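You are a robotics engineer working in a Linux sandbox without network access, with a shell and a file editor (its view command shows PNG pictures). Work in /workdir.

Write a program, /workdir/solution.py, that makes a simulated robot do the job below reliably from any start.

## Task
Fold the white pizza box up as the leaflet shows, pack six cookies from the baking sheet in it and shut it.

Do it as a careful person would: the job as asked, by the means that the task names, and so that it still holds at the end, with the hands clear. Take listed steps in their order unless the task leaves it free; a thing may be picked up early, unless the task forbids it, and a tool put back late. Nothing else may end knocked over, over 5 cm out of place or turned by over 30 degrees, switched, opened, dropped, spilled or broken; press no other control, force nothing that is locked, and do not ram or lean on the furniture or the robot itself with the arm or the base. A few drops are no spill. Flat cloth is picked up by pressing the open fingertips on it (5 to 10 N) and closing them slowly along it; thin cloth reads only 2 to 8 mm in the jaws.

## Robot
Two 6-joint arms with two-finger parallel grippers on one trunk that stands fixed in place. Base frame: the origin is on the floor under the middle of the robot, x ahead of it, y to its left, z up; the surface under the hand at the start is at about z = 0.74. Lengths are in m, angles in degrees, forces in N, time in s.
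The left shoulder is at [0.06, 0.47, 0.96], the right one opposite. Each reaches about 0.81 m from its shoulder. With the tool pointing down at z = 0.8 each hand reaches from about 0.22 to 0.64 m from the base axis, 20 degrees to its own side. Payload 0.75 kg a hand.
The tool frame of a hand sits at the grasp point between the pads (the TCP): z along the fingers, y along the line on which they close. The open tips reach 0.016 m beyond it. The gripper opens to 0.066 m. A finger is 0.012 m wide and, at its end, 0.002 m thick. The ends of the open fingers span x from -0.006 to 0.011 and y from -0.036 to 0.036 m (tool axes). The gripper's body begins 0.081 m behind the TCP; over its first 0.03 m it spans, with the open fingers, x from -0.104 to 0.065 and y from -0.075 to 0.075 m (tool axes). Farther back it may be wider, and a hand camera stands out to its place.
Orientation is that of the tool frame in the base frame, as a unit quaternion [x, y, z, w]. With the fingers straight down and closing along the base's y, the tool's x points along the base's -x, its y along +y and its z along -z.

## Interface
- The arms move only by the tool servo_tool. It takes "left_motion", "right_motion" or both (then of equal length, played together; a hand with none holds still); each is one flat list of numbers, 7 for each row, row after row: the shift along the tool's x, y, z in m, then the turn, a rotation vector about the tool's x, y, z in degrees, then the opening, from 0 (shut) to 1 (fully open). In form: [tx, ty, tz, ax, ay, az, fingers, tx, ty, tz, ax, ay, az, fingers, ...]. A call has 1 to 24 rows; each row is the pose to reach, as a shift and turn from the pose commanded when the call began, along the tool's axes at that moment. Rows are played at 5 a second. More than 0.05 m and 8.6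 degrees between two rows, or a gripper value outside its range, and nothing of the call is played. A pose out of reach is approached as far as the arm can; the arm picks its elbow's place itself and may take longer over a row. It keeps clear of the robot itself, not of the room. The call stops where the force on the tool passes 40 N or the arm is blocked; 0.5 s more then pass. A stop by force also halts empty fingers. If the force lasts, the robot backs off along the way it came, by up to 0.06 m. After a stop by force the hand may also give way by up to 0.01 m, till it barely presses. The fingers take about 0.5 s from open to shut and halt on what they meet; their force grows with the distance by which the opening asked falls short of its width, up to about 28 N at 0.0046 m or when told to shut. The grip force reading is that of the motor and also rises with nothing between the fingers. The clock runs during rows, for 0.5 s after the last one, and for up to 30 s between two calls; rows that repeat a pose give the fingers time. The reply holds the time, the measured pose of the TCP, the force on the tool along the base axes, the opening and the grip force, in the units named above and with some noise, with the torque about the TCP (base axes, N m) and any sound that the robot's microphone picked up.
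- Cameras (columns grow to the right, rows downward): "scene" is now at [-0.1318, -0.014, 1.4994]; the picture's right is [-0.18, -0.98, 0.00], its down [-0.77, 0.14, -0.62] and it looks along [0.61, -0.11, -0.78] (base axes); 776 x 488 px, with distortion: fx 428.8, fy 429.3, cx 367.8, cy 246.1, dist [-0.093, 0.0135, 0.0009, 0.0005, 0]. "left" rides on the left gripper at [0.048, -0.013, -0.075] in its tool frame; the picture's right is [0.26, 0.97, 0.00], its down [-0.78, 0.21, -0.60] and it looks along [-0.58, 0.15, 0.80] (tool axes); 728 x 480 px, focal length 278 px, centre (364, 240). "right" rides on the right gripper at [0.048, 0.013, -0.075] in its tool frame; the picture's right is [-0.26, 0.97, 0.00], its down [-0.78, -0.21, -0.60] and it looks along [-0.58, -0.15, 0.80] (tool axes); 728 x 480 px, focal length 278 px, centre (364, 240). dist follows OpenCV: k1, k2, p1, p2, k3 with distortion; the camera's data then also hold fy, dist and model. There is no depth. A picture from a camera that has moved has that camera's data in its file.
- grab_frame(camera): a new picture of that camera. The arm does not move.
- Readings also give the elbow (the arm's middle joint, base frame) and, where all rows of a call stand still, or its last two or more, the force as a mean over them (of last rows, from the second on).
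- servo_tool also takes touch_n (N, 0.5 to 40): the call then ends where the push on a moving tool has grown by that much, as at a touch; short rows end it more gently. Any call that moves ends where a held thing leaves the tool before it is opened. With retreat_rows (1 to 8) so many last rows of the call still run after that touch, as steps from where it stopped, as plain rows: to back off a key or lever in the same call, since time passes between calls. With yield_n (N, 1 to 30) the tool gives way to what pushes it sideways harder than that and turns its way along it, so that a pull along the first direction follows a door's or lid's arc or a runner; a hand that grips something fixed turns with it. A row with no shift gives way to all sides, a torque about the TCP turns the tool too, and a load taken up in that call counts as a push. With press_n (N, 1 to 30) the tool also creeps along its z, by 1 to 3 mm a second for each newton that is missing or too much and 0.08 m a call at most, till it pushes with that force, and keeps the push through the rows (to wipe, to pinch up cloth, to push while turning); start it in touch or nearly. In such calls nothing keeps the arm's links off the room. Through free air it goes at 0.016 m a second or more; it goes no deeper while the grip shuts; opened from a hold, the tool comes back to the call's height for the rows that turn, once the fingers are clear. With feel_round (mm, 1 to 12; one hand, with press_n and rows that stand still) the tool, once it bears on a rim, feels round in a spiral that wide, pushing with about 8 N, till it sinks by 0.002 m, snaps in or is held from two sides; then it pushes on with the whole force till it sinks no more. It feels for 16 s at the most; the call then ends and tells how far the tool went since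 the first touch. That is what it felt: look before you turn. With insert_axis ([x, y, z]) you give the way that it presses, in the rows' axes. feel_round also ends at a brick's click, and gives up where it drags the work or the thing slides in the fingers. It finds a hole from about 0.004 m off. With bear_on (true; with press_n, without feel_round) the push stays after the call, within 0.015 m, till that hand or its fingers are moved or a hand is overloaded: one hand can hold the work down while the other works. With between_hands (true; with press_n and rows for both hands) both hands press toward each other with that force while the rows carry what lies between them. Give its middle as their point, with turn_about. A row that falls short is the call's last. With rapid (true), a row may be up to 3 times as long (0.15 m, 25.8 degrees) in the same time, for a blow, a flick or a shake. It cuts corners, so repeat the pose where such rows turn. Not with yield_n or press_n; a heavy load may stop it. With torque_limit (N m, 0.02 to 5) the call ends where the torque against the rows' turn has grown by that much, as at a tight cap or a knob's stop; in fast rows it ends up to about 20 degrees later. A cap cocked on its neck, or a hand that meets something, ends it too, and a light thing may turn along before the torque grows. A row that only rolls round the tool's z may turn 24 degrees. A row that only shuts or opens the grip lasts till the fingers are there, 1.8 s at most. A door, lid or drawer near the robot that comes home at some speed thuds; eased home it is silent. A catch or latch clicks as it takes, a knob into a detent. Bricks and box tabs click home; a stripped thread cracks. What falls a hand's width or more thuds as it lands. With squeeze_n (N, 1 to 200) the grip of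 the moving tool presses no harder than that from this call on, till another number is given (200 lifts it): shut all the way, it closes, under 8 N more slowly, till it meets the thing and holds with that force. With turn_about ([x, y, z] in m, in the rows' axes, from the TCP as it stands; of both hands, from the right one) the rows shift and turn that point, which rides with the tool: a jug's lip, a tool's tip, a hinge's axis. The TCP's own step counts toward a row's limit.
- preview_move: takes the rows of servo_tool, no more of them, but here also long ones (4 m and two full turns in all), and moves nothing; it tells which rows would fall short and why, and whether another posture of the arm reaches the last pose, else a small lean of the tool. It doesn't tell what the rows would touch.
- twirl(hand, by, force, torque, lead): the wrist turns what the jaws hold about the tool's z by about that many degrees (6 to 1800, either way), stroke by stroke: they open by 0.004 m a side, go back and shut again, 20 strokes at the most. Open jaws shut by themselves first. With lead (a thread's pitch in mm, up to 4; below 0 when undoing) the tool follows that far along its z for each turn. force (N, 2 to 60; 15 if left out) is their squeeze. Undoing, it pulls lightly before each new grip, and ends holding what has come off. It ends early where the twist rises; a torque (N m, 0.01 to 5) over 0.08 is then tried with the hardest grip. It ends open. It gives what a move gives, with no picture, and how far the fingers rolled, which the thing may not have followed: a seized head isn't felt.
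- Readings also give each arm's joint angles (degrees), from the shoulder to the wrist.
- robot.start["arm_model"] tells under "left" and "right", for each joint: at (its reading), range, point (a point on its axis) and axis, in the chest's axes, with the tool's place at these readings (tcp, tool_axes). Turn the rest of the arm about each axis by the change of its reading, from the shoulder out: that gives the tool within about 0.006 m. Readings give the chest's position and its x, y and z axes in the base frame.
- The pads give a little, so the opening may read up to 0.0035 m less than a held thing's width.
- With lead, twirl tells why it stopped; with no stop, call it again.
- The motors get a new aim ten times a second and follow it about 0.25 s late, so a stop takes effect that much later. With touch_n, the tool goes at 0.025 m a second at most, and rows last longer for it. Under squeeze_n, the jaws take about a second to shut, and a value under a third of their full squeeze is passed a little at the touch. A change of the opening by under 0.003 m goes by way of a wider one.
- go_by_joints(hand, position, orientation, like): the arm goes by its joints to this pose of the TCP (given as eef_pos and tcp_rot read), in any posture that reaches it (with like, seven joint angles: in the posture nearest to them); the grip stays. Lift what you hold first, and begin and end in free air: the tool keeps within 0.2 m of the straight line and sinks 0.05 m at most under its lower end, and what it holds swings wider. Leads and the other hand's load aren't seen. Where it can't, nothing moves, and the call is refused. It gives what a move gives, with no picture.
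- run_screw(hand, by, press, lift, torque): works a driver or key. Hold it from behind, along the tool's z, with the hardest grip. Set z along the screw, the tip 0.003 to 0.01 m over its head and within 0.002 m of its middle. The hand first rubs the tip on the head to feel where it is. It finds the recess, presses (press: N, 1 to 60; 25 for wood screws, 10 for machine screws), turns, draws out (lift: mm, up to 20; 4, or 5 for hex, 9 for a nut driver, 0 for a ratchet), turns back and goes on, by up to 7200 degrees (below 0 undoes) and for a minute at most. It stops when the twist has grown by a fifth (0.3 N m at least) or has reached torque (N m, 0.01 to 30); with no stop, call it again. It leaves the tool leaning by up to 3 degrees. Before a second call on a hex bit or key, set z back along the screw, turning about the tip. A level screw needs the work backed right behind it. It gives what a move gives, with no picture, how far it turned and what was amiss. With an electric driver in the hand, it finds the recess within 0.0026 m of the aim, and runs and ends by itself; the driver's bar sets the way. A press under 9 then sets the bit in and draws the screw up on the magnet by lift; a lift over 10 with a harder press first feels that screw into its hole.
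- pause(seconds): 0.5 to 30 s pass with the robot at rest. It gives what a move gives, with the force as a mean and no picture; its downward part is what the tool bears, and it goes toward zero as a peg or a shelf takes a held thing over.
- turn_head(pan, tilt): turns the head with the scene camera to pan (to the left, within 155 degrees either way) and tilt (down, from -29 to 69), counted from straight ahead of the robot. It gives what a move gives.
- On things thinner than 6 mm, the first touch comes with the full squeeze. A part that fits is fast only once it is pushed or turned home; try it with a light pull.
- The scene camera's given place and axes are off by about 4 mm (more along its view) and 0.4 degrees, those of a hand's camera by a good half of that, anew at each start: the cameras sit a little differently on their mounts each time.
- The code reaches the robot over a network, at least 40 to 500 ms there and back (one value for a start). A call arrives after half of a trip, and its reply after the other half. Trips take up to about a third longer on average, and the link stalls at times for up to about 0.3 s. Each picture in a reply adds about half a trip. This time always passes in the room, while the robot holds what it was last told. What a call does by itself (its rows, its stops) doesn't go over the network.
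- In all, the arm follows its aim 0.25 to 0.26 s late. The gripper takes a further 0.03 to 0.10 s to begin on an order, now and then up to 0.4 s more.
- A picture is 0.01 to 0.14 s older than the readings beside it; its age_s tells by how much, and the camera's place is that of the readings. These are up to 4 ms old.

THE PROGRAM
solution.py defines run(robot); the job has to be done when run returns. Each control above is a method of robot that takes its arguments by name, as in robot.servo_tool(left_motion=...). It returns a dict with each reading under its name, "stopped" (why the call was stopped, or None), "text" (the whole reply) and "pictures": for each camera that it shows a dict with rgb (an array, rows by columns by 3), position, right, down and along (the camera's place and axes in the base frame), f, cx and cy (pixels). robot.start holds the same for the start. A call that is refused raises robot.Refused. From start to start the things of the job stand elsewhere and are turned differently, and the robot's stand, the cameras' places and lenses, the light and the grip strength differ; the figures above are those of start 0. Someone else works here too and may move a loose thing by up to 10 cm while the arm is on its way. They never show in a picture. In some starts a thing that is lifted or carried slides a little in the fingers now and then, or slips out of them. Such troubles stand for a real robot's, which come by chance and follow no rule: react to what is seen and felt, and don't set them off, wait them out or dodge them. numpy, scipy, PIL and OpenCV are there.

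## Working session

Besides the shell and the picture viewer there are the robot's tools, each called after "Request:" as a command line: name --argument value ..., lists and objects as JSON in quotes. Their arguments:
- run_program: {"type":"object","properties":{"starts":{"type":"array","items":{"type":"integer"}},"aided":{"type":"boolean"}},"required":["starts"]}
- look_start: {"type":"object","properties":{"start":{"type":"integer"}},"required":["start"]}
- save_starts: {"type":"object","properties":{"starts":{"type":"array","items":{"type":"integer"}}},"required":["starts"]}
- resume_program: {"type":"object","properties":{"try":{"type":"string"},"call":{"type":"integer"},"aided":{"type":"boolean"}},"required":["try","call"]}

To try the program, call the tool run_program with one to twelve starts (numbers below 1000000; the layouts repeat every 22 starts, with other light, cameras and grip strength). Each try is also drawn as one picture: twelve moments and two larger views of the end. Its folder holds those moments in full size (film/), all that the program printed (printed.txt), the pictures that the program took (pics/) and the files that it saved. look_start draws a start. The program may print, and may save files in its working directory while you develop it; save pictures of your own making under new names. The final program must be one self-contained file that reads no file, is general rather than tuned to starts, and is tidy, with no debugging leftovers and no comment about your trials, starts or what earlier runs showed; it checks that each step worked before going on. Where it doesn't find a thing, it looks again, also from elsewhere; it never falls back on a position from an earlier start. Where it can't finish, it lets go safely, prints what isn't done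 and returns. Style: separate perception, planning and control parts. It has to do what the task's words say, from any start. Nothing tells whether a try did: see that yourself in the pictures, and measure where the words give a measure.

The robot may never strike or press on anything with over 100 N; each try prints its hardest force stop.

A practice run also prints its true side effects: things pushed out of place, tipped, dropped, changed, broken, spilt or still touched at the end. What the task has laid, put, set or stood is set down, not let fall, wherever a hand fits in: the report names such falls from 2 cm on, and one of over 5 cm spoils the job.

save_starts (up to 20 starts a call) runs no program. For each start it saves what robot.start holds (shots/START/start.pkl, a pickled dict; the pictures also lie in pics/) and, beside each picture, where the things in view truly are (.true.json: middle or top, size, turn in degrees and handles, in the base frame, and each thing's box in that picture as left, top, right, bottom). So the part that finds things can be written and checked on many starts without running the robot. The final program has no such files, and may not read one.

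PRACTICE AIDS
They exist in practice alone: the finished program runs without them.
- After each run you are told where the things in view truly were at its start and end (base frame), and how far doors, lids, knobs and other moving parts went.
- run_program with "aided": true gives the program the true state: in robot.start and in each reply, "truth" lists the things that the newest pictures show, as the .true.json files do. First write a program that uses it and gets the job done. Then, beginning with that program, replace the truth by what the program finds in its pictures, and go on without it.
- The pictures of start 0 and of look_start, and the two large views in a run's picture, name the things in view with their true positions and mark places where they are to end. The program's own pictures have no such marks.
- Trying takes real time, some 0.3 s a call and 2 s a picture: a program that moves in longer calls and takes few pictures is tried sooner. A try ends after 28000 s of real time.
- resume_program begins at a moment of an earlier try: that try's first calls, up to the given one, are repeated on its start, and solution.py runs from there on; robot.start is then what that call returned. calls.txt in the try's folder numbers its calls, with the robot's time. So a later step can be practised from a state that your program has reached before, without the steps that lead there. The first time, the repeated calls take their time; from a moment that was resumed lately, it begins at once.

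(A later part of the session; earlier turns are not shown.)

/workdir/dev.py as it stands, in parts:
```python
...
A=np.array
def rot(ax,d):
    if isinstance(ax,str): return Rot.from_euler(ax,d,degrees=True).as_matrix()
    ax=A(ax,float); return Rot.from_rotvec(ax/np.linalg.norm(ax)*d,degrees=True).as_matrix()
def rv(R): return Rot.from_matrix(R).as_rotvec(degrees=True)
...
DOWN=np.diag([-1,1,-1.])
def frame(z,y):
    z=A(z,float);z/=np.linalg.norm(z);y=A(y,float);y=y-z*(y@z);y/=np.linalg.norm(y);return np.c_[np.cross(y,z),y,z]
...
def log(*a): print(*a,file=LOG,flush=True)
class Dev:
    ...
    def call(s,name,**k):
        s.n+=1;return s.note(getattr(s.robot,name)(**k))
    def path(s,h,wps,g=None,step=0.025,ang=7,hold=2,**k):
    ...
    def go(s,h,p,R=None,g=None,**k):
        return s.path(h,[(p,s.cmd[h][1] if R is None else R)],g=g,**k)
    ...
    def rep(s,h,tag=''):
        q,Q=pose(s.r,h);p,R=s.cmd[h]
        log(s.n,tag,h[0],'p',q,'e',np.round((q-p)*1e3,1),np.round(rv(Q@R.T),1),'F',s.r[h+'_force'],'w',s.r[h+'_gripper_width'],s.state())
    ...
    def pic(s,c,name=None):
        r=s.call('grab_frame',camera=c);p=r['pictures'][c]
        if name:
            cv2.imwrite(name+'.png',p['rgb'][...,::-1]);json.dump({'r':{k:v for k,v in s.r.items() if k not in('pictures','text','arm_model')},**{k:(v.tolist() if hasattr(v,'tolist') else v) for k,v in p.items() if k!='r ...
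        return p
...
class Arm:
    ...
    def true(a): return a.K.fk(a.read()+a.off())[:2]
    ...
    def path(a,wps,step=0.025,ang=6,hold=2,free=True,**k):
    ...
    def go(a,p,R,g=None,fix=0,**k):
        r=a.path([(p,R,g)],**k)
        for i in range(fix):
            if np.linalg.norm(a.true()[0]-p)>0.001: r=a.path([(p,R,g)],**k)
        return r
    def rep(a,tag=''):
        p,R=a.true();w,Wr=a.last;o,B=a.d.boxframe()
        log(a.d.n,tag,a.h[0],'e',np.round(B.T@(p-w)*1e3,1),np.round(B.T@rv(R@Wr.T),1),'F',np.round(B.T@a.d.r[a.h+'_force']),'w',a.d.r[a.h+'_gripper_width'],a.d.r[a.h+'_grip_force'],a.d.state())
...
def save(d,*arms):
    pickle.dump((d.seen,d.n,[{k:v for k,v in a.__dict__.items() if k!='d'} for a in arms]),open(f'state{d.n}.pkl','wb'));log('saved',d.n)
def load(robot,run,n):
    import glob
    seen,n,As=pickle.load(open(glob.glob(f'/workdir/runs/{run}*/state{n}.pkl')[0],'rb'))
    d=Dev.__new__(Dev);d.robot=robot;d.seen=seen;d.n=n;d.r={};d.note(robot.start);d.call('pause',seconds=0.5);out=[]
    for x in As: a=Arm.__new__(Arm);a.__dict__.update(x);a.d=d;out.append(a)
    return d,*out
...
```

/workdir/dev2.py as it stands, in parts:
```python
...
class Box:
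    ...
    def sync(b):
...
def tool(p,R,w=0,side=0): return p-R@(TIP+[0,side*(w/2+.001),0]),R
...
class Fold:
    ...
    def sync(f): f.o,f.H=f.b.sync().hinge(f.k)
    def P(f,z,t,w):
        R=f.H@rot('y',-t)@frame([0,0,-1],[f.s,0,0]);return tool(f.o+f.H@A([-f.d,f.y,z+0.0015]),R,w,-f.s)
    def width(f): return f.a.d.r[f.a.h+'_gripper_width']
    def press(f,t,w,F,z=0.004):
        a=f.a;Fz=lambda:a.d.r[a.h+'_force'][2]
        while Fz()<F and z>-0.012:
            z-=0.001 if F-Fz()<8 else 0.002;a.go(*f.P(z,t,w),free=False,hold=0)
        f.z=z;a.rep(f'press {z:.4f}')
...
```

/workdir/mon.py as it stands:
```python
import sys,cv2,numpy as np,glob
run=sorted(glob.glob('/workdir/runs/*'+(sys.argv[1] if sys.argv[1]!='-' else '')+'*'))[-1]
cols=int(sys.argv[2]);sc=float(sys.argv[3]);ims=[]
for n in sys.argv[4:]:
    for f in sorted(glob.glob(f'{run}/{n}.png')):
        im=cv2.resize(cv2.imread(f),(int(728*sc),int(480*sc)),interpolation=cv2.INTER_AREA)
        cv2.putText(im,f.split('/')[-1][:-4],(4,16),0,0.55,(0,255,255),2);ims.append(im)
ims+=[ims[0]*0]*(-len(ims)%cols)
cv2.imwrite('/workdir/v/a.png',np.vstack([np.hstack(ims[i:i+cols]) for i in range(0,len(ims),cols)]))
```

```bash
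cd /workdir; cat >> dev2.py <<'E'
    def gap(f,ph,t):
        c,n=np.cos(np.radians(ph)),np.sin(np.radians(ph));r=np.linspace(0,f.L,97)
        X=f.d+r*c+.0015*n;Z=-.0015+r*n-.0015*c;ct,st=np.cos(np.radians(t)),np.sin(np.radians(t))
        s=-X*st+Z*ct;u=X*ct+Z*st-np.maximum(0,s-.012)*.12
        return (u[s>=0].max() if (s>=0).any() else u[-1])-.002
    def run(f,keys,S=12,inc=6):
        wps=[]
        for (p0,t0),(p1,t1) in zip(keys,keys[1:]):
            for u in np.linspace(0,1,int(max(abs(p1-p0)/inc,abs(t1-t0)/4))+2)[1:]:
                t=t0+(t1-t0)*u;w=float(np.clip(f.gap(p0+(p1-p0)*u,t),0,.066));wps.append((*f.P(f.z,t,w),w/.066))
        f.a.path(wps,free=False,hold=1,squeeze_n=S);f.a.rep(f'run {keys[-1]} w{w:.4f}');f.t=t
E
cat > solution.py <<'E'
import sys; sys.path.insert(0,'/workdir')
from dev2 import *
def run(robot):
    d,a=load(robot,'020',61);b=Box(d);h='right';d.pic(h);b.sync();a.rep()
    if b.ang['rs']<55: return
    f=Fold(a,b,'rs',d=0.043)
    a.go(*f.P(0.06,0,.066),g=1);a.go(*f.P(0.007,0,.066),fix=1);f.press(0,.066,18)
    K=[(55,0),(85,15),(110,28),(135,28),(155,24),(170,16),(180,8)]
    for i in range(len(K)-1): f.run(K[i:i+2])
    d.pic(h,'a0');w=f.width()
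    a.path([(*f.P(0.004,8,w),w/.066),f.P(0.03,8,w+0.02),f.P(0.07,0,w+0.06)]);a.rep('off')
    d.pic(h,'a2');save(d,a)
E
```

```text
(no output)
```

Request:
resume_program --try "020_start0" --call 61 --aided true

```text
start 0: the program ran to its end; ended at 166 s after 20 calls; force stops 0; side effects: cookie box right side is still touched; picture: runs/021_start0/film.png
truly, at the start (base frame, m): white pizza box middle [0.443, -0.223, 0.741], turned -161.0 degrees; cookie middle [0.407, 0.16, 0.753], turned -161.0 degrees; white pizza box inside top [0.443, -0.225, 0.743], turned -161.0 degrees; cookie middle [0.338, 0.068, 0.753], turned 149.0 degrees; cookie middle [0.489, 0.172, 0.753], turned -61.0 degrees; cookie middle [0.501, 0.093, 0.753], turned -11.0 degrees; cookie middle [0.419, 0.081, 0.753], turned -111.0 degrees; cookie middle [0.326, 0.148, 0.753], turned 99.0 degrees; white pizza box right front ear middle [0.288, -0.142, 0.741], turned to -0.0 degrees (shut 90.0, open 0.0); white pizza box front wall middle [0.402, -0.104, 0.741], turned to -0.0 degrees (shut 90.0, open 0.0); white pizza box wall top middle [0.393, -0.078, 0.741], turned to -0.0 degrees (shut 90.0, open 0.0); white pizza box inner wall middle [0.385, -0.053, 0.741], turned to 0.0 degrees (shut 90.0, open 0.0); white pizza box right side middle [0.329, -0.262, 0.741], turned to 0.0 degrees (shut 90.0, open 0.0); baking sheet middle [0.413, 0.12, 0.742], turned -81.0 degrees; white pizza box left front ear middle [0.516, -0.064, 0.741], turned to -0.0 degrees (shut 90.0, open 0.0); white pizza box left side middle [0.557, -0.184, 0.741], turned to 0.0 degrees (shut 90.0, open 0.0)
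truly, at the end (base frame, m): white pizza box middle [0.49, -0.205, 0.782], turned -164.0 degrees; cookie middle [0.407, 0.16, 0.753], turned -161.0 degrees; white pizza box inside top [0.491, -0.207, 0.784], turned -164.0 degrees; cookie middle [0.338, 0.068, 0.753], turned 149.0 degrees; cookie middle [0.489, 0.172, 0.753], turned -61.0 degrees; cookie middle [0.501, 0.093, 0.753], turned -11.0 degrees; cookie middle [0.419, 0.081, 0.753], turned -111.0 degrees; cookie middle [0.326, 0.148, 0.753], turned 99.0 degrees; white pizza box right side middle [0.399, -0.23, 0.834], turned to 69.5 degrees (shut 90.0, open 0.0); white pizza box right front ear middle [0.365, -0.108, 0.834], turned to 0.0 degrees (shut 90.0, open 0.0); white pizza box right back ear middle [0.433, -0.351, 0.833], turned to 0.1 degrees (shut 90.0, open 0.0); white pizza box front wall middle [0.456, -0.084, 0.783], turned to 0.4 degrees (shut 90.0, open 0.0); white pizza box back wall middle [0.523, -0.326, 0.782], turned to -0.7 degrees (shut 90.0, open 0.0); white pizza box wall top middle [0.449, -0.057, 0.783], turned to -0.0 degrees (shut 90.0, open 0.0); white pizza box inner wall middle [0.442, -0.032, 0.783], turned to -0.0 degrees (shut 90.0, open 0.0); white pizza box left side middle [0.601, -0.174, 0.748], turned to 0.7 degrees (shut 90.0, open 0.0)
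truly, parts that move: white pizza box right front ear turns from 90 (shut) to 0 (open) degrees: -0 at the start, -0 to -0 on the way, 0 at the end; white pizza box front wall turns from 90 (shut) to 0 (open) degrees: -0 at the start, -0 to 0.4 on the way, 0.4 at the end; white pizza box wall top turns from 90 (shut) to 0 (open) degrees: -0 at the start, -0 to -0 on the way, -0 at the end; white pizza box inner wall turns from 90 (shut) to 0 (open) degrees: 0 at the start, 0 to 0 on the way, -0 at the end; white pizza box right side turns from 90 (shut) to 0 (open) degrees: 0 at the start, 0 to 110.3 on the way, 69.5 at the end; white pizza box left front ear turns from 90 (shut) to 0 (open) degrees: -0 at the start, -0 to -0 on the way, -0 at the end; white pizza box left side turns from 90 (shut) to 0 (open) degrees: 0 at the start, 0 to 0.7 on the way, 0.7 at the end; white pizza box back wall turns from 90 (shut) to 0 (open) degrees: -0 at the start, -0.7 to 0.3 on the way, -0.7 at the end
```

```bash
cd /workdir; cat $(ls -d runs/*|tail -1)/log.txt | cut -c1-170;python3 mon.py - 2 1 'a*'
```

```text
63  r e [-1.1 -0.2  2.2] [-0.1  0.4  0.2] F [-2. -2. -1.] w 0.0661 0.2 box[0.484, -0.21, 0.742] -165.0 t0 rs=59.4 rbe=0.1 fw=0.1 ls=0.2
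72 press -0.0060 r e [-0.8  0.   8.2] [-0.3  0.6 -0.7] F [ 9.  4. 20.] w 0.0645 0.0 box[0.5, -0.211, 0.741] -169.0 t0 rs=47.5 rbe=0.1 fw=0.1 bw=0.3 ls=0.2
73 run (85, 15) w0.0546 r e [-1.1 -0.7  8.8] [-0.1  0.6 -0.5] F [ 7.  2. 14.] w 0.0539 0.1 box[0.5, -0.21, 0.741] -169.0 t0 rs=65.4 rbe=0.1 fw=0.2 bw=0.2 ls=0.2
74 run (110, 28) w0.0418 r e [-0.9 -1.2  9.8] [-0.   0.4 -0.5] F [ 4.  2. 13.] w 0.0413 0.1 box[0.5, -0.21, 0.741] -169.0 t0 rs=91.5 rbe=0.1 fw=0.2 bw=0.1 ls=0.2
75 run (135, 28) w0.0303 r e [ 1.1 -1.1 10.1] [ 0.1 -0.5 -0.4] F [ 9.  4. 21.] w 0.0333 0.1 box[0.5, -0.21, 0.741] -169.0 t0 rs=100.8 rbe=0.1 fw=0.2 bw=0.1 ls=0.2
76 run (155, 24) w0.0220 r e [ 0.1 -1.8  9.9] [-0.2  0.3 -0.6] F [-2.  0.  9.] w 0.023 1.6 box[0.502, -0.21, 0.741] -169.0 t0 rs=110.3 rbe=0.1 fw=0.2 ls=0.2
77 run (170, 16) w0.0148 r e [-2.2 -4.7 10.5] [-0.5  1.1  0. ] F [-0. -0.  1.] w 0.0201 1.2 box[0.523, -0.206, 0.742] -172.0 t0 rs=85.8 rbe=0.1 fw=0.3 ls=0.3
78 run (180, 8) w0.0000 r e [-0.9 -3.7  9.4] [-0.4  0.5 -1.2] F [ 1. -1.  8.] w 0.003 11.6 box[0.525, -0.205, 0.741] -171.0 t0 rs=96.5 rbe=0.1 fw=0.3 ls=0.3
80 off r e [-0.2 -0.3  1.5] [-0.3  0.1  0.1] F [-6. -2. -2.] w 0.0035 2.1 box[0.49, -0.205, 0.782] -164.0 t17 rs=69.5 rbe=0.1 fw=0.4 bw=-0.7 ls=0.7
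saved 81
```

```bash
cd /workdir; cat >> dev2.py <<'E'
def pinchpose(o,H,ph,r,s,y=0):
    R=H@rot('y',-(ph-90))@frame([0,0,-1],[s,0,0]);u=H@rot('y',-ph)[:,0]
    return tool(o+H[:,1]*y+u*r,R)
E
cat > solution.py <<'E'
import sys; sys.path.insert(0,'/workdir')
from dev2 import *
def run(robot):
    d,a=load(robot,'020',61);b=Box(d);h='right';d.pic(h);b.sync();a.rep()
    f=Fold(a,b,'rs',d=0.02);o,H=f.o,f.H;ph=b.ang['rs']
    a.go(*f.P(0.06,0,.066),g=1)
    P=lambda ph,r,dz=0:pinchpose(o+A([0,0,dz]),H,ph,r,f.s)
    a.go(*P(70,0.065),g=0.5);a.go(*P(70,0.030),fix=1);a.go(*P(70,0.030),g=0,squeeze_n=200,hold=3);a.rep('pinch')
    for ph in (90,105,115,125,135,145):
        a.go(*P(ph,0.030,-0.002),free=False,ang=4,hold=1);a.rep(f'ph{ph}')
    d.pic(h,'a0')
    a.go(*P(100,0.030),ang=4);a.rep();a.go(*P(90,0.032),g=0.6);a.go(*P(90,0.08));a.rep('off')
    d.pic(h,'a2');save(d,a)
E
```

```text
(no output)
```

Request:
resume_program --try "020_start0" --call 61 --aided true

```text
start 0: the program ran to its end; ended at 164 s after 17 calls; force stops 0; side effects: none; picture: runs/022_start0/film.png
truly, at the start (base frame, m): white pizza box middle [0.443, -0.223, 0.741], turned -161.0 degrees; cookie middle [0.407, 0.16, 0.753], turned -161.0 degrees; white pizza box inside top [0.443, -0.225, 0.743], turned -161.0 degrees; cookie middle [0.338, 0.068, 0.753], turned 149.0 degrees; cookie middle [0.489, 0.172, 0.753], turned -61.0 degrees; cookie middle [0.501, 0.093, 0.753], turned -11.0 degrees; cookie middle [0.419, 0.081, 0.753], turned -111.0 degrees; cookie middle [0.326, 0.148, 0.753], turned 99.0 degrees; white pizza box right front ear middle [0.288, -0.142, 0.741], turned to -0.0 degrees (shut 90.0, open 0.0); white pizza box front wall middle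 [0.402, -0.104, 0.741], turned to -0.0 degrees (shut 90.0, open 0.0); white pizza box wall top middle [0.393, -0.078, 0.741], turned to -0.0 degrees (shut 90.0, open 0.0); white pizza box inner wall middle [0.385, -0.053, 0.741], turned to 0.0 degrees (shut 90.0, open 0.0); white pizza box right side middle [0.329, -0.262, 0.741], turned to 0.0 degrees (shut 90.0, open 0.0); baking sheet middle [0.413, 0.12, 0.742], turned -81.0 degrees; white pizza box left front ear middle [0.516, -0.064, 0.741], turned to -0.0 degrees (shut 90.0, open 0.0); white pizza box left side middle [0.557, -0.184, 0.741], turned to 0.0 degrees (shut 90.0, open 0.0)
truly, at the end (base frame, m): white pizza box middle [0.486, -0.212, 0.741], turned -165.0 degrees; cookie middle [0.407, 0.16, 0.753], turned -161.0 degrees; white pizza box inside top [0.486, -0.214, 0.743], turned -165.0 degrees; cookie middle [0.338, 0.068, 0.753], turned 149.0 degrees; cookie middle [0.489, 0.172, 0.753], turned -61.0 degrees; cookie middle [0.501, 0.093, 0.753], turned -11.0 degrees; cookie middle [0.419, 0.081, 0.753], turned -111.0 degrees; cookie middle [0.326, 0.148, 0.753], turned 99.0 degrees; white pizza box right side middle [0.385, -0.238, 0.765], turned to 72.8 degrees (shut 90.0, open 0.0); white pizza box right front ear middle [0.353, -0.115, 0.764], turned to -0.9 degrees (shut 90.0, open 0.0); white pizza box right back ear middle [0.417, -0.359, 0.764], turned to -0.9 degrees (shut 90.0, open 0.0); white pizza box front wall middle [0.454, -0.09, 0.742], turned to 0.0 degrees (shut 90.0, open 0.0); white pizza box back wall middle [0.517, -0.334, 0.741], turned to -0.0 degrees (shut 90.0, open 0.0); white pizza box wall top middle [0.447, -0.064, 0.742], turned to -0.0 degrees (shut 90.0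, open 0.0); white pizza box inner wall middle [0.44, -0.038, 0.742], turned to -0.0 degrees (shut 90.0, open 0.0); white pizza box left side middle [0.602, -0.181, 0.742], turned to 0.6 degrees (shut 90.0, open 0.0)
truly, parts that move: white pizza box right front ear turns from 90 (shut) to 0 (open) degrees: -0 at the start, -0.9 to -0 on the way, -0.9 at the end; white pizza box front wall turns from 90 (shut) to 0 (open) degrees: -0 at the start, -0 to 0.1 on the way, 0 at the end; white pizza box wall top turns from 90 (shut) to 0 (open) degrees: -0 at the start, -0 to -0 on the way, -0 at the end; white pizza box inner wall turns from 90 (shut) to 0 (open) degrees: 0 at the start, 0 to 0 on the way, -0 at the end; white pizza box right side turns from 90 (shut) to 0 (open) degrees: 0 at the start, 0 to 133.9 on the way, 72.8 at the end; white pizza box left front ear turns from 90 (shut) to 0 (open) degrees: -0 at the start, -0 to -0 on the way, -0 at the end; white pizza box left side turns from 90 (shut) to 0 (open) degrees: 0 at the start, 0 to 0.6 on the way, 0.6 at the end; white pizza box right back ear turns from 90 (shut) to 0 (open) degrees: 0.1 at the start, -0.9 to 0.1 on the way, -0.9 at the end
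```

```bash
cd /workdir; cat $(ls -d runs/*|tail -1)/log.txt | cut -c1-170;python3 mon.py - 2 1 'a*'
```

```text
63  r e [-1.  -0.3  2.1] [-0.1  0.4  0.2] F [-1. -0. -2.] w 0.0656 0.1 box[0.484, -0.21, 0.742] -165.0 t0 rs=59.4 rbe=0.1 fw=0.1 ls=0.2
67 pinch r e [-2.1 -0.3  0.8] [-0.1  0.2 -0.2] F [3. 2. 2.] w 0.0023 28.2 box[0.487, -0.21, 0.741] -166.0 t0 rs=68.5 rbe=0.1 fw=0.1 ls=0.2
68 ph90 r e [-1.6 -0.1  3.3] [-0.   0.4  0.1] F [3. 1. 6.] w 0.0023 28.0 box[0.487, -0.21, 0.741] -166.0 t0 rs=88.1 rbe=0.1 fw=0.1 ls=0.2
69 ph105 r e [-1.8 -0.6  4.2] [ 0.   0.8 -0.1] F [ 2. -1.  8.] w 0.0023 28.5 box[0.487, -0.21, 0.741] -166.0 t0 rs=102.8 rbe=0.1 fw=0.1 ls=0.2
70 ph115 r e [-1.7 -0.5  4.7] [-0.1  0.7 -0. ] F [2. 0. 8.] w 0.0023 27.8 box[0.486, -0.21, 0.741] -166.0 t0 rs=112.9 rbe=0.1 fw=0.1 ls=0.2
71 ph125 r e [-1.5 -0.2  5.2] [0.  0.6 0. ] F [ 2. -0.  9.] w 0.0018 27.9 box[0.485, -0.211, 0.741] -165.0 t0 rs=123.5 rbe=0.1 fw=0.1 ls=0.2
72 ph135 r e [-0.4  0.1  5.7] [-0.1  0.5  0.2] F [ 4.  1. 10.] w 0.0018 27.2 box[0.483, -0.212, 0.741] -165.0 t0 rs=133.9 rfe=-0.1 ls=0.2
IK right 0.060929429575837475 [ 29.2382  71.0375  32.8226  13.281  123.7112 -72.1671]
IK right 0.15825720838600657 [ 29.0225  71.0375  25.5602  14.7566 127.7451 -70.9177]
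73 ph145 r e [  6.7   2.8 -11.4] [ 1.5 -1.1 -0.4] F [7. 2. 0.] w 0.0018 28.5 box[0.498, -0.206, 0.763] -167.0 t9 rs=127.3 rfe=-0.9 rbe=-0.9 bw=-0.3 ls=0.6
75  r e [-0.4  1.7  1.6] [0.  0.5 0.2] F [-4. -1.  8.] w 0.0021 28.6 box[0.485, -0.212, 0.741] -165.0 t0 rs=99.4 rfe=-0.9 rbe=-0.9 ls=0.6
77 off r e [0.3 0.2 0.8] [-0.1 -0.  -0.1] F [ 1. -0. -2.] w 0.0394 0.1 box[0.486, -0.212, 0.741] -165.0 t0 rs=72.8 rfe=-0.9 rbe=-0.9 ls=0.6
saved 78
```

View /workdir/v/a.png

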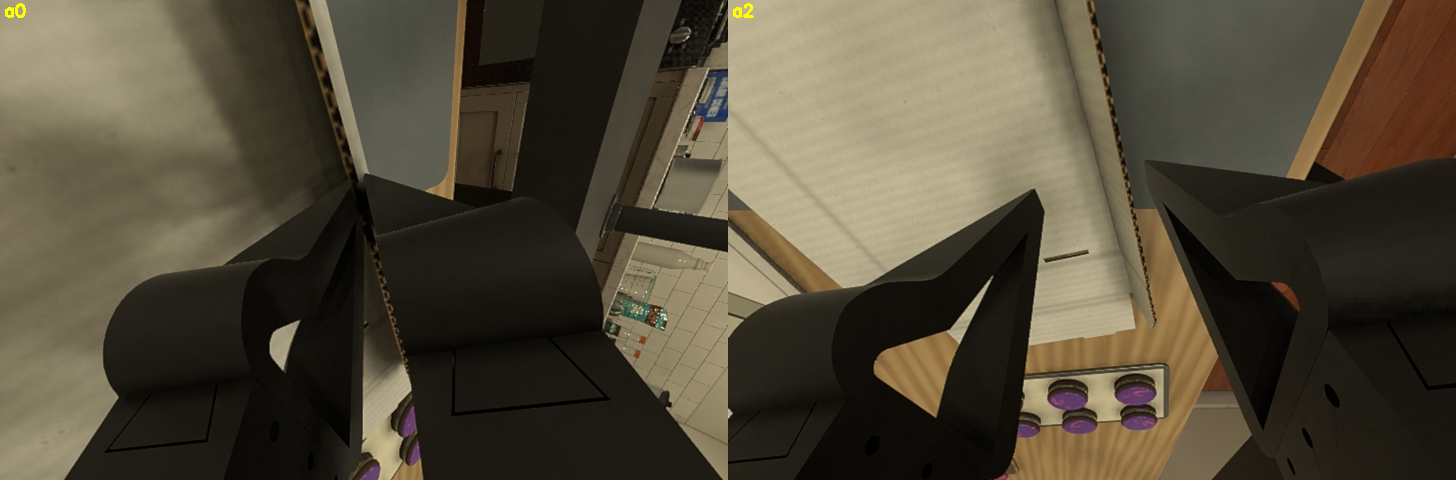

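```bash
cd /workdir
cat > solution.py <<'E'
import sys; sys.path.insert(0,'/workdir')
from dev2 import *
def run(robot):
    d,a=load(robot,'020',61);b=Box(d);h='right';d.pic(h);b.sync();a.rep()
    f=Fold(a,b,'rs',d=0.02)
    a.go(*f.P(0.06,0,.066),g=1)
    P=lambda ph,r,dz=0:pinchpose(f.o+A([0,0,dz]),f.H,ph,r,f.s)
    a.go(*P(70,0.065),g=0.5)
    def bend(ph,wait=0,cyc=1):
        f.sync();p0=max(70,b.ang['rs']);t=time.time()
        a.go(*P(p0,0.030),fix=1);a.go(*P(p0,0.030),g=0,squeeze_n=200,hold=3)
        for c in range(cyc):
            a.go(*P(ph,0.030,-0.001),free=False,ang=5,hold=1)
            if c<cyc-1: a.go(*P(p0-5,0.030,-0.001),free=False,ang=5,hold=1)
        for k in range(wait//30): d.call('pause',seconds=30)
        a.rep(f'ph{ph} wait{wait} cyc{cyc}')
        a.go(*P(p0+5,0.030),ang=5);a.go(*P(p0+5,0.032),g=0.5);a.rep(f'off {time.time()-t:.0f}')
    bend(100);bend(100,30);bend(100,90);bend(100,0,4);bend(125);bend(125,0,4);bend(125,60)
E
```

```text
(no output)
```

Request:
resume_program --try "020_start0" --call 61 --aided true

```text
start 0: the program ran to its end; ended at 428 s after 59 calls; force stops 0; side effects: none; picture: runs/023_start0/film.png
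truly, at the start (base frame, m): white pizza box middle [0.443, -0.223, 0.741], turned -161.0 degrees; cookie middle [0.407, 0.16, 0.753], turned -161.0 degrees; white pizza box inside top [0.443, -0.225, 0.743], turned -161.0 degrees; cookie middle [0.338, 0.068, 0.753], turned 149.0 degrees; cookie middle [0.489, 0.172, 0.753], turned -61.0 degrees; cookie middle [0.501, 0.093, 0.753], turned -11.0 degrees; cookie middle [0.419, 0.081, 0.753], turned -111.0 degrees; cookie middle [0.326, 0.148, 0.753], turned 99.0 degrees; white pizza box right front ear middle [0.288, -0.142, 0.741], turned to -0.0 degrees (shut 90.0, open 0.0); white pizza box front wall middle [0.402, -0.104, 0.741], turned to -0.0 degrees (shut 90.0, open 0.0); white pizza box wall top middle [0.393, -0.078, 0.741], turned to -0.0 degrees (shut 90.0, open 0.0); white pizza box inner wall middle [0.385, -0.053, 0.741], turned to 0.0 degrees (shut 90.0, open 0.0); white pizza box right side middle [0.329, -0.262, 0.741], turned to 0.0 degrees (shut 90.0, open 0.0); baking sheet middle [0.413, 0.12, 0.742], turned -81.0 degrees; white pizza box left front ear middle [0.516, -0.064, 0.741], turned to -0.0 degrees (shut 90.0, open 0.0); white pizza box left side middle [0.557, -0.184, 0.741], turned to 0.0 degrees (shut 90.0, open 0.0)
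truly, at the end (base frame, m): white pizza box middle [0.491, -0.215, 0.742], turned -166.0 degrees; cookie middle [0.407, 0.16, 0.753], turned -161.0 degrees; white pizza box inside top [0.492, -0.217, 0.743], turned -166.0 degrees; cookie middle [0.338, 0.068, 0.753], turned 149.0 degrees; cookie middle [0.489, 0.172, 0.753], turned -61.0 degrees; cookie middle [0.501, 0.093, 0.753], turned -11.0 degrees; cookie middle [0.419, 0.081, 0.753], turned -111.0 degrees; cookie middle [0.326, 0.148, 0.753], turned 99.0 degrees; white pizza box right side middle [0.391, -0.24, 0.765], turned to 73.8 degrees (shut 90.0, open 0.0); white pizza box right front ear middle [0.36, -0.116, 0.765], turned to 0.0 degrees (shut 90.0, open 0.0); white pizza box right back ear middle [0.421, -0.362, 0.765], turned to 0.1 degrees (shut 90.0, open 0.0); white pizza box front wall middle [0.461, -0.093, 0.742], turned to 0.4 degrees (shut 90.0, open 0.0); white pizza box back wall middle [0.521, -0.337, 0.742], turned to -0.0 degrees (shut 90.0, open 0.0); white pizza box wall top middle [0.454, -0.067, 0.742], turned to -0.0 degrees (shut 90.0, open 0.0); white pizza box inner wall middle [0.448, -0.04, 0.742], turned to -0.0 degrees (shut 90.0, open 0.0); white pizza box left side middle [0.608, -0.186, 0.742], turned to 0.2 degrees (shut 90.0, open 0.0)
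truly, parts that move: white pizza box right front ear turns from 90 (shut) to 0 (open) degrees: -0 at the start, -0 to -0 on the way, 0 at the end; white pizza box front wall turns from 90 (shut) to 0 (open) degrees: -0 at the start, -0 to 0.5 on the way, 0.4 at the end; white pizza box wall top turns from 90 (shut) to 0 (open) degrees: -0 at the start, -0 to -0 on the way, -0 at the end; white pizza box inner wall turns from 90 (shut) to 0 (open) degrees: 0 at the start, 0 to 0 on the way, -0 at the end; white pizza box right side turns from 90 (shut) to 0 (open) degrees: 0 at the start, 0 to 124.6 on the way, 73.8 at the end; white pizza box left front ear turns from 90 (shut) to 0 (open) degrees: -0 at the start, -0 to -0 on the way, -0 at the end; white pizza box left side turns from 90 (shut) to 0 (open) degrees: 0 at the start, 0 to 0.3 on the way, 0.2 at the end; white pizza box right back ear turns from 90 (shut) to 0 (open) degrees: 0.1 at the start, 0.1 to 0.1 on the way, 0.1 at the end
```

```bash
cd /workdir; cat $(ls -d runs/*|tail -1)/log.txt | cut -c1-170
```

```text
63  r e [-1.  -0.3  2.1] [-0.1  0.4  0.2] F [-1. -0. -2.] w 0.0656 0.1 box[0.484, -0.21, 0.742] -165.0 t0 rs=59.4 rbe=0.1 fw=0.1 ls=0.2
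68 ph100 wait0 cyc1 r e [-0.7 -0.4  2.9] [ 0.4  0.6 -0.1] F [3. 1. 5.] w 0.0022 28.2 box[0.486, -0.211, 0.741] -166.0 t0 rs=97.8 rbe=0.1 fw=0.3 ls=0.3
70 off 7 r e [ 2.7 -0.4 -2.4] [ 0.1 -0.3  0.9] F [-5. -3. -2.] w 0.0331 0.0 box[0.485, -0.212, 0.741] -166.0 t0 rs=59.7 rbe=0.1 fw=0.2 ls=0.3
74 ph100 wait30 cyc1 r e [-0.8  0.9  3.1] [0.  0.2 0.2] F [2. 1. 9.] w 0.0017 28.1 box[0.486, -0.213, 0.741] -166.0 t0 rs=99.3 rbe=0.1 fw=0.5 ls=0.3
76 off 31 r e [ 1.   1.  -0.6] [ 0.1 -0.  -0. ] F [-1. -1. -3.] w 0.0328 0.1 box[0.485, -0.213, 0.741] -166.0 t0 rs=59.7 rbe=0.1 fw=0.5 ls=0.3
83 ph100 wait90 cyc1 r e [-3.5 -0.4  3. ] [-0.1 -0.  -0. ] F [ 1. -1.  8.] w 0.0019 28.1 box[0.489, -0.213, 0.741] -165.0 t0 rs=99.5 rbe=0.1 fw=0.5 ls=0.2
85 off 100 r e [ 0.6  0.6 -1.8] [ 0.1 -0.1 -0.1] F [-4. -2. -3.] w 0.0329 0.1 box[0.488, -0.213, 0.741] -165.0 t0 rs=59.7 rbe=0.1 fw=0.5 ls=0.2
94 ph100 wait0 cyc4 r e [-1.7 -1.7  3.5] [-0.2  0.7 -0. ] F [3. 0. 6.] w 0.002 28.4 box[0.49, -0.213, 0.741] -165.0 t0 rs=97.9 rbe=0.1 fw=0.4 ls=0.2
96 off 31 r e [ 1.2  0.8 -1.9] [ 0.2 -0.3 -0.2] F [-2. -1. -3.] w 0.033 0.1 box[0.49, -0.213, 0.741] -165.0 t0 rs=59.7 rbe=0.1 fw=0.4 ls=0.2
100 ph125 wait0 cyc1 r e [-3.1 -2.   4.4] [-0.2  0.8 -0.1] F [ 3. -0.  8.] w 0.002 28.0 box[0.492, -0.211, 0.741] -166.0 t0 rs=123.5 rbe=0.1 fw=0.3 ls=0.2
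102 off 14 r e [ 1.4  0.7 -1.1] [0.3 0.  0. ] F [-5. -2. -4.] w 0.0331 0.0 box[0.491, -0.212, 0.742] -165.0 t0 rs=65.6 rbe=0.1 fw=0.2 ls=0.2
111 ph125 wait0 cyc4 r e [-0.4 -1.5  3.6] [-0.   0.5  0.2] F [4. 1. 5.] w 0.0022 27.9 box[0.491, -0.214, 0.741] -165.0 t0 rs=123.7 rbe=0.1 fw=0.5 ls=0.2
113 off 50 r e [-0.  -0.8  0.1] [0.2 0.3 0. ] F [-4. -2. -3.] w 0.033 0.2 box[0.492, -0.215, 0.742] -166.0 t0 rs=71.3 rbe=0.1 fw=0.4 ls=0.2
118 ph125 wait60 cyc1 r e [-0.8 -1.4  2.9] [-0.   0.1  0.6] F [-1. -1.  8.] w 0.0018 28.5 box[0.491, -0.214, 0.741] -165.0 t0 rs=124.6 rbe=0.1 fw=0.4 ls=0.2
120 off 123 r e [-0.6 -0.7  0.3] [0.3 0.1 0.3] F [-3. -2. -4.] w 0.0329 0.0 box[0.491, -0.215, 0.742] -166.0 t0 rs=73.8 rbe=0.1 fw=0.4 ls=0.2
```

```bash
cd /workdir
cat lay.py | head -50; ls v; python3 - <<'E'
import json,glob,numpy as np
for s in range(22):
    T={}
    ck=[]
    for f in glob.glob(f'/workdir/shots/{s}/pics/*.true.json'):
        for t in json.load(open(f))['things']:
            if t['name']=='cookie':
                if t['centre'] not in ck: ck.append(t['centre'])
            else: T[t['name']]=t
    b=T.get('white pizza box');sh=T.get('baking sheet')
    ck=np.array(ck)
    oth=[(k,t.get('centre',t.get('top'))[:2]) for k,t in T.items() if 'pizza box' not in k and k!='baking sheet']
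    print(s,b['centre'][:2],(b['yaw']%360)-180,sh and (sh['centre'][:2],sh['yaw']),len(ck),'L%.2f-%.2f'%tuple(np.sort(np.hypot(ck[:,0]-.06,ck[:,1]-.47))[[0,-1]]),oth)
E
```

```text
import json,numpy as np
parts={}
for i in range(22):
    d={};ck=[]
    for c in ['scene','left','right']:
        for t in json.load(open(f'shots/{i}/pics/000_{c}.true.json'))['things']:
            d[t['name']]=t
            if t['name']=='cookie' and t['centre'] not in ck: ck.append(t['centre'])
    b=d['white pizza box'];s=d.get('baking sheet')
    yaw=np.radians(b['yaw']);R=np.array([[np.cos(yaw),-np.sin(yaw),0],[np.sin(yaw),np.cos(yaw),0],[0,0,1]])
    lf=d.get('box leaflet')
    print(i,b['centre'][:2],round((b['yaw']%360)-180),s and (s['centre'][:2],s['yaw']),len(ck),np.round(np.mean(ck,0)[:2],3), lf and (lf['centre'],lf.get('size'),lf.get('yaw')))
    for k,t in d.items():
        if 'pivot' in t and 'pizza' in k:
            parts.setdefault(k,[]).append(np.r_[R.T@(np.array(t['centre'])-b['centre']),R.T@(np.array(t['pivot'])-b['centre']),R.T@np.array(t['axis']),t['shut_open']])
np.set_printoptions(precision=4,suppress=True,linewidth=200)
for k,v in parts.items(): print(k,len(v),np.mean(v,0))
a.png
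leaf.png
m0.png
m1.png
m2.png
ortho.npy
0 [0.443, -0.223] 19.0 ([0.413, 0.12], -81.0) 6 L0.42-0.58 []
1 [0.322, -0.074] -22.0 None 6 L0.30-0.48 [('stand pillar', [0.466, 0.402])]
2 [0.307, -0.201] -28.0 ([0.429, 0.17], 96.0) 6 L0.39-0.56 [('stand pillar', [0.518, 0.352]), ('wafer roll', [0.566, 0.352])]
3 [0.334, -0.065] -37.0 None 6 L0.31-0.50 [('stand pillar', [0.466, 0.452])]
4 [0.381, -0.119] -1.0 ([0.389, 0.253], -90.0) 6 L0.30-0.48 [('stand pillar', [0.518, 0.402]), ('wafer roll', [0.602, 0.402]), ('pink ice cream ball', [0.476, 0.49]), ('purple ice cream ball', [0.546, 0.49])]
5 [0.311, -0.299] 23.0 ([0.369, 0.089], 77.0) 6 L0.40-0.58 [('stand pillar', [0.518, 0.252])]
6 [0.374, -0.221] -5.0 ([0.358, 0.131], -17.0) 6 L0.38-0.53 [('stand pillar', [0.568, 0.252]), ('pink ice cream ball', [0.526, 0.34]), ('wafer roll', [0.616, 0.252])]
7 [0.468, -0.193] -2.0 ([0.445, 0.185], -90.0) 6 L0.39-0.57 []
8 [0.379, -0.275] -12.0 ([0.401, 0.039], -84.0) 6 L0.47-0.63 []
9 [0.368, -0.261] 11.0 ([0.395, 0.05], 104.0) 6 L0.47-0.61 [('stand pillar', [0.466, 0.252]), ('box leaflet', [0.656, -0.245])]
10 [0.413, -0.247] -31.0 ([0.446, 0.11], -90.0) 6 L0.44-0.62 [('stand pillar', [0.566, 0.302])]
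11 [0.446, -0.249] 12.0 ([0.43, 0.089], -173.0) 6 L0.44-0.62 [('stand pillar', [0.616, 0.252])]
12 [0.399, -0.096] 2.0 None 6 L0.31-0.48 []
13 [0.356, -0.199] 32.0 ([0.396, 0.16], -90.0) 6 L0.37-0.55 [('stand pillar', [0.568, 0.352])]
14 [0.366, -0.183] -31.0 None 6 L0.32-0.50 [('stand pillar', [0.568, 0.352])]
15 [0.351, -0.24] 22.0 ([0.357, 0.128], 11.0) 6 L0.36-0.54 []
16 [0.461, -0.064] 3.0 ([0.5, 0.298], 81.0) 6 L0.38-0.56 [('stand pillar', [0.566, 0.452])]
17 [0.361, -0.142] -12.0 ([0.402, 0.186], 104.0) 6 L0.37-0.53 [('stand pillar', [0.518, 0.352]), ('pink ice cream ball', [0.476, 0.44]), ('wafer roll', [0.602, 0.352]), ('purple ice cream ball', [0.546, 0.44])]
18 [0.31, -0.148] -2.0 None 6 L0.41-0.59 [('box leaflet', [0.644, -0.147])]
19 [0.448, -0.24] 5.0 ([0.525, 0.125], 113.0) 6 L0.51-0.66 []
20 [0.404, -0.028] 5.0 None 6 L0.31-0.49 [('stand pillar', [0.516, 0.452]), ('pink ice cream ball', [0.526, 0.54])]
21 [0.382, -0.201] -33.0 ([0.345, 0.172], -161.0) 6 L0.32-0.50 [('stand pillar', [0.568, 0.302]), ('pink ice cream ball', [0.526, 0.39])]
```

```bash
cd /workdir; cat > solution.py <<'E'
import sys; sys.path.insert(0,'/workdir')
from dev2 import *
def run(robot):
    log('t0',time.time()%10000)
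    d=Dev(robot);h='right';p0,R0=d.cmd[h]
    for y in (-0.1,-0.25):
      for name,R in (('cam-near',DOWN),('cam-far',rot('z',170)@DOWN),('side',rot('z',90)@DOWN)):
        rows=[]
        for x in np.arange(0.36,0.139,-0.02): rows+=[*(R0.T@(A([x,y,0.76])-p0)),*rv(R0.T@R),1]
        r=robot.preview_move(right_motion=[float(v) for v in rows]);log(y,name,r['text'][:600])
    for k in range(3): d.call('pause',seconds=10)
    log('t1',time.time()%10000)
    d.call('turn_head',pan=-20,tilt=62);d.pic('scene','a0');d.call('turn_head',pan=-20,tilt=40);d.pic('scene','a1')
    log('t2',time.time()%10000)
E
```

```text
(no output)
```

Request:
run_program --starts '[5,18,3]'

```text
start 5: the program ran to its end; ended at 35 s after 13 calls; force stops 0; side effects: none; picture: runs/024_start5/film.png
truly, at the start (base frame, m): white pizza box middle [0.311, -0.299, 0.741], turned -157.0 degrees; cookie middle [0.36, 0.05, 0.753], turned -3.0 degrees; white pizza box inside top [0.312, -0.301, 0.743], turned -157.0 degrees; cookie middle [0.298, 0.147, 0.753], turned 147.0 degrees; cookie middle [0.378, 0.128, 0.753], turned 47.0 degrees; cookie middle [0.28, 0.069, 0.753], turned 97.0 degrees; cookie middle [0.458, 0.109, 0.753], turned -53.0 degrees; cookie middle [0.439, 0.032, 0.753], turned -103.0 degrees; baking sheet middle [0.369, 0.089, 0.742], turned 77.0 degrees; white pizza box left side middle [0.423, -0.253, 0.741], turned to 0.0 degrees (shut 90.0, open 0.0); white pizza box left front ear middle [0.373, -0.135, 0.741], turned to -0.0 degrees (shut 90.0, open 0.0); white pizza box front wall middle [0.263, -0.183, 0.741], turned to -0.0 degrees (shut 90.0, open 0.0); white pizza box wall top middle [0.252, -0.158, 0.741], turned to 0.0 degrees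 (shut 90.0, open 0.0); stand pillar middle [0.466, 0.252, 0.789], turned -90.0 degrees; white pizza box inner wall middle [0.242, -0.133, 0.741], turned to 0.0 degrees (shut 90.0, open 0.0); stand pillar middle [0.518, 0.252, 0.789], turned -90.0 degrees
truly, at the end (base frame, m): white pizza box middle [0.311, -0.299, 0.741], turned -157.0 degrees; cookie middle [0.36, 0.05, 0.753], turned -3.0 degrees; white pizza box inside top [0.312, -0.301, 0.743], turned -157.0 degrees; cookie middle [0.298, 0.147, 0.753], turned 147.0 degrees; cookie middle [0.378, 0.128, 0.753], turned 47.0 degrees; cookie middle [0.28, 0.069, 0.753], turned 97.0 degrees; cookie middle [0.458, 0.109, 0.753], turned -53.0 degrees; cookie middle [0.439, 0.032, 0.753], turned -103.0 degrees; baking sheet middle [0.369, 0.089, 0.742], turned 77.0 degrees; white pizza box left side middle [0.423, -0.253, 0.741], turned to 0.0 degrees (shut 90.0, open 0.0); white pizza box left front ear middle [0.373, -0.135, 0.741], turned to -0.0 degrees (shut 90.0, open 0.0); white pizza box front wall middle [0.263, -0.183, 0.741], turned to -0.0 degrees (shut 90.0, open 0.0); white pizza box wall top middle [0.252, -0.158, 0.741], turned to 0.0 degrees (shut 90.0, open 0.0); stand pillar middle [0.466, 0.252, 0.789], turned -90.0 degrees; white pizza box inner wall middle [0.242, -0.133, 0.741], turned to 0.0 degrees (shut 90.0, open 0.0); stand pillar middle [0.518, 0.252, 0.789], turned -90.0 degrees
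truly, parts that move: white pizza box left side turns from 90 (shut) to 0 (open) degrees: 0 at the start, 0 to 0 on the way, 0 at the end; white pizza box left front ear turns from 90 (shut) to 0 (open) degrees: -0 at the start, -0 to -0 on the way, -0 at the end; white pizza box front wall turns from 90 (shut) to 0 (open) degrees: -0 at the start, -0 to -0 on the way, -0 at the end; white pizza box wall top turns from 90 (shut) to 0 (open) degrees: 0 at the start, 0 to 0 on the way, 0 at the end; white pizza box inner wall turns from 90 (shut) to 0 (open) degrees: 0 at the start, 0 to 0 on the way, 0 at the end

start 18: the program ran to its end; ended at 35 s after 13 calls; force stops 0; side effects: none; picture: runs/024_start18/film.png
truly, at the start (base frame, m): white pizza box middle [0.31, -0.148, 0.741], turned 178.0 degrees; cookie middle [0.536, 0.124, 0.753], turned -96.0 degrees; white pizza box inside top [0.31, -0.15, 0.743], turned 178.0 degrees; cookie middle [0.463, 0.212, 0.753], turned 54.0 degrees; cookie middle [0.381, 0.22, 0.753], turned 154.0 degrees; cookie middle [0.544, 0.204, 0.753], turned -46.0 degrees; cookie middle [0.455, 0.133, 0.753], turned 4.0 degrees; cookie middle [0.373, 0.141, 0.753], turned 104.0 degrees; white pizza box front wall middle [0.314, -0.022, 0.741], turned to -0.0 degrees (shut 90.0, open 0.0); white pizza box wall top middle [0.314, 0.005, 0.741], turned to -0.0 degrees (shut 90.0, open 0.0); white pizza box inner wall middle [0.315, 0.032, 0.741], turned to 0.0 degrees (shut 90.0, open 0.0); white pizza box left front ear middle [0.434, -0.024, 0.741], turned to -0.0 degrees (shut 90.0, open 0.0); white pizza box left side middle [0.431, -0.151, 0.741], turned to 0.0 degrees (shut 90.0, open 0.0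); white pizza box back wall middle [0.306, -0.274, 0.741], turned to -0.0 degrees (shut 90.0, open 0.0); white pizza box left back ear middle [0.427, -0.276, 0.741], turned to 0.0 degrees (shut 90.0, open 0.0); box leaflet middle [0.644, -0.147, 0.873], turned -88.0 degrees
truly, at the end (base frame, m): white pizza box middle [0.31, -0.148, 0.741], turned 178.0 degrees; cookie middle [0.536, 0.124, 0.753], turned -96.0 degrees; white pizza box inside top [0.31, -0.15, 0.743], turned 178.0 degrees; cookie middle [0.463, 0.212, 0.753], turned 54.0 degrees; cookie middle [0.381, 0.22, 0.753], turned 154.0 degrees; cookie middle [0.544, 0.204, 0.753], turned -46.0 degrees; cookie middle [0.455, 0.133, 0.753], turned 4.0 degrees; cookie middle [0.373, 0.141, 0.753], turned 104.0 degrees; white pizza box front wall middle [0.314, -0.022, 0.741], turned to -0.0 degrees (shut 90.0, open 0.0); white pizza box wall top middle [0.314, 0.005, 0.741], turned to -0.0 degrees (shut 90.0, open 0.0); white pizza box inner wall middle [0.315, 0.032, 0.741], turned to 0.0 degrees (shut 90.0, open 0.0); white pizza box left front ear middle [0.434, -0.024, 0.741], turned to -0.0 degrees (shut 90.0, open 0.0); white pizza box left side middle [0.431, -0.151, 0.741], turned to 0.0 degrees (shut 90.0, open 0.0); white pizza box back wall middle [0.306, -0.274, 0.741], turned to -0.0 degrees (shut 90.0, open 0.0); white pizza box left back ear middle [0.427, -0.276, 0.741], turned to 0.0 degrees (shut 90.0, open 0.0); box leaflet middle [0.644, -0.147, 0.873], turned -88.0 degrees
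truly, parts that move: white pizza box front wall turns from 90 (shut) to 0 (open) degrees: -0 at the start, -0 to -0 on the way, -0 at the end; white pizza box wall top turns from 90 (shut) to 0 (open) degrees: -0 at the start, -0 to -0 on the way, -0 at the end; white pizza box inner wall turns from 90 (shut) to 0 (open) degrees: 0 at the start, 0 to 0 on the way, 0 at the end; white pizza box left front ear turns from 90 (shut) to 0 (open) degrees: -0 at the start, -0 to -0 on the way, -0 at the end; white pizza box left side turns from 90 (shut) to 0 (open) degrees: 0 at the start, 0 to 0 on the way, 0 at the end; white pizza box back wall turns from 90 (shut) to 0 (open) degrees: -0 at the start, -0 to -0 on the way, -0 at the end; white pizza box left back ear turns from 90 (shut) to 0 (open) degrees: 0 at the start, 0 to 0 on the way, 0 at the end

start 3: the program ran to its end; ended at 37 s after 13 calls; force stops 0; side effects: none; picture: runs/024_start3/film.png
truly, at the start (base frame, m): white pizza box middle [0.334, -0.065, 0.741], turned 143.0 degrees; cookie middle [0.42, 0.314, 0.753], turned 52.0 degrees; white pizza box inside top [0.333, -0.066, 0.743], turned 143.0 degrees; cookie middle [0.408, 0.235, 0.753], turned 2.0 degrees; cookie middle [0.339, 0.326, 0.753], turned 152.0 degrees; cookie middle [0.327, 0.247, 0.753], turned 102.0 degrees; cookie middle [0.501, 0.302, 0.753], turned -48.0 degrees; cookie middle [0.489, 0.223, 0.753], turned -98.0 degrees; white pizza box right side middle [0.238, 0.008, 0.741], turned to 0.0 degrees (shut 90.0, open 0.0); white pizza box right front ear middle [0.314, 0.11, 0.741], turned to 0.0 degrees (shut 90.0, open 0.0); white pizza box front wall middle [0.41, 0.036, 0.741], turned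 to -0.0 degrees (shut 90.0, open 0.0); white pizza box wall top middle [0.426, 0.058, 0.741], turned to -0.0 degrees (shut 90.0, open 0.0); white pizza box inner wall middle [0.442, 0.08, 0.741], turned to 0.0 degrees (shut 90.0, open 0.0); white pizza box back wall middle [0.259, -0.165, 0.741], turned to -0.0 degrees (shut 90.0, open 0.0); stand pillar middle [0.466, 0.452, 0.789], turned -90.0 degrees; white pizza box left side middle [0.431, -0.137, 0.741], turned to 0.0 degrees (shut 90.0, open 0.0)
truly, at the end (base frame, m): white pizza box middle [0.334, -0.065, 0.741], turned 143.0 degrees; cookie middle [0.42, 0.314, 0.753], turned 52.0 degrees; white pizza box inside top [0.333, -0.066, 0.743], turned 143.0 degrees; cookie middle [0.408, 0.235, 0.753], turned 2.0 degrees; cookie middle [0.339, 0.326, 0.753], turned 152.0 degrees; cookie middle [0.327, 0.247, 0.753], turned 102.0 degrees; cookie middle [0.501, 0.302, 0.753], turned -48.0 degrees; cookie middle [0.489, 0.223, 0.753], turned -98.0 degrees; white pizza box right side middle [0.238, 0.008, 0.741], turned to 0.0 degrees (shut 90.0, open 0.0); white pizza box right front ear middle [0.314, 0.11, 0.741], turned to 0.0 degrees (shut 90.0, open 0.0); white pizza box front wall middle [0.41, 0.036, 0.741], turned to -0.0 degrees (shut 90.0, open 0.0); white pizza box wall top middle [0.426, 0.058, 0.741], turned to -0.0 degrees (shut 90.0, open 0.0); white pizza box inner wall middle [0.442, 0.08, 0.741], turned to 0.0 degrees (shut 90.0, open 0.0); white pizza box back wall middle [0.259, -0.165, 0.741], turned to -0.0 degrees (shut 90.0, open 0.0); stand pillar middle [0.466, 0.452, 0.789], turned -90.0 degrees; white pizza box left side middle [0.431, -0.137, 0.741], turned to 0.0 degrees (shut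 90.0, open 0.0)
truly, parts that move: white pizza box right side turns from 90 (shut) to 0 (open) degrees: 0 at the start, 0 to 0 on the way, 0 at the end; white pizza box right front ear turns from 90 (shut) to 0 (open) degrees: 0 at the start, 0 to 0 on the way, 0 at the end; white pizza box front wall turns from 90 (shut) to 0 (open) degrees: -0 at the start, -0 to -0 on the way, -0 at the end; white pizza box wall top turns from 90 (shut) to 0 (open) degrees: -0 at the start, -0 to -0 on the way, -0 at the end; white pizza box inner wall turns from 90 (shut) to 0 (open) degrees: 0 at the start, 0 to 0 on the way, 0 at the end; white pizza box back wall turns from 90 (shut) to 0 (open) degrees: -0 at the start, -0 to -0 on the way, -0 at the end; white pizza box left side turns from 90 (shut) to 0 (open) degrees: 0 at the start, 0 to 0 on the way, 0 at the end
```

```bash
cd /workdir; for r in $(ls -d runs/*|tail -3); do grep '^t[012]' $r/log.txt; done; grep -v '^t[012]' $(ls -d runs/*|tail -1)/log.txt | cut -c1-500; python3 - <<'E'
import cv2,glob,numpy as np
R=sorted(glob.glob('/workdir/runs/*'))[-3:]
cv2.imwrite('/workdir/v/a.png',cv2.resize(np.vstack([np.hstack([cv2.imread(r+f'/a{k}.png') for r in R]) for k in (0,1)]),None,fx=.75,fy=.75,interpolation=cv2.INTER_AREA))
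E
```

```text
t0 2562.909736394882
t1 2583.368515729904
t2 2587.764941930771
t0 2560.1343574523926
t1 2580.3661427497864
t2 2584.693428039551
t0 2560.122528076172
t1 2578.292085647583
t2 2582.789124250412
-0.1 cam-near right hand would fall short: row 8, 9, 10, 11, 12 (row 8: the arm would meet the robot's body; short by 0.01 m and 0.0 degrees; no clear posture reaches the last pose from here)
-0.1 cam-far right hand would fall short: row 9, 10, 11, 12 (row 9: the arm would meet the robot's body; short by 0.012 m and 0.0 degrees; no clear posture reaches the last pose from here)
-0.1 side right hand would fall short: row 8, 9, 10, 11, 12 (row 8: the arm would meet the robot's body; short by 0.016 m and 0.0 degrees; no clear posture reaches the last pose from here)
-0.25 cam-near right hand would fall short: row 8, 9, 10, 11, 12 (row 8: the arm would meet the robot's body; short by 0.011 m and 0.0 degrees; no clear posture reaches the last pose from here)
-0.25 cam-far right hand would fall short: row 9, 10, 11, 12 (row 9: the arm would meet the robot's body; short by 0.012 m and 0.0 degrees; no clear posture reaches the last pose from here)
-0.25 side right hand would fall short: row 8, 9, 10, 11, 12 (row 8: the arm would meet the robot's body; short by 0.016 m and 0.0 degrees; no clear posture reaches the last pose from here)
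```

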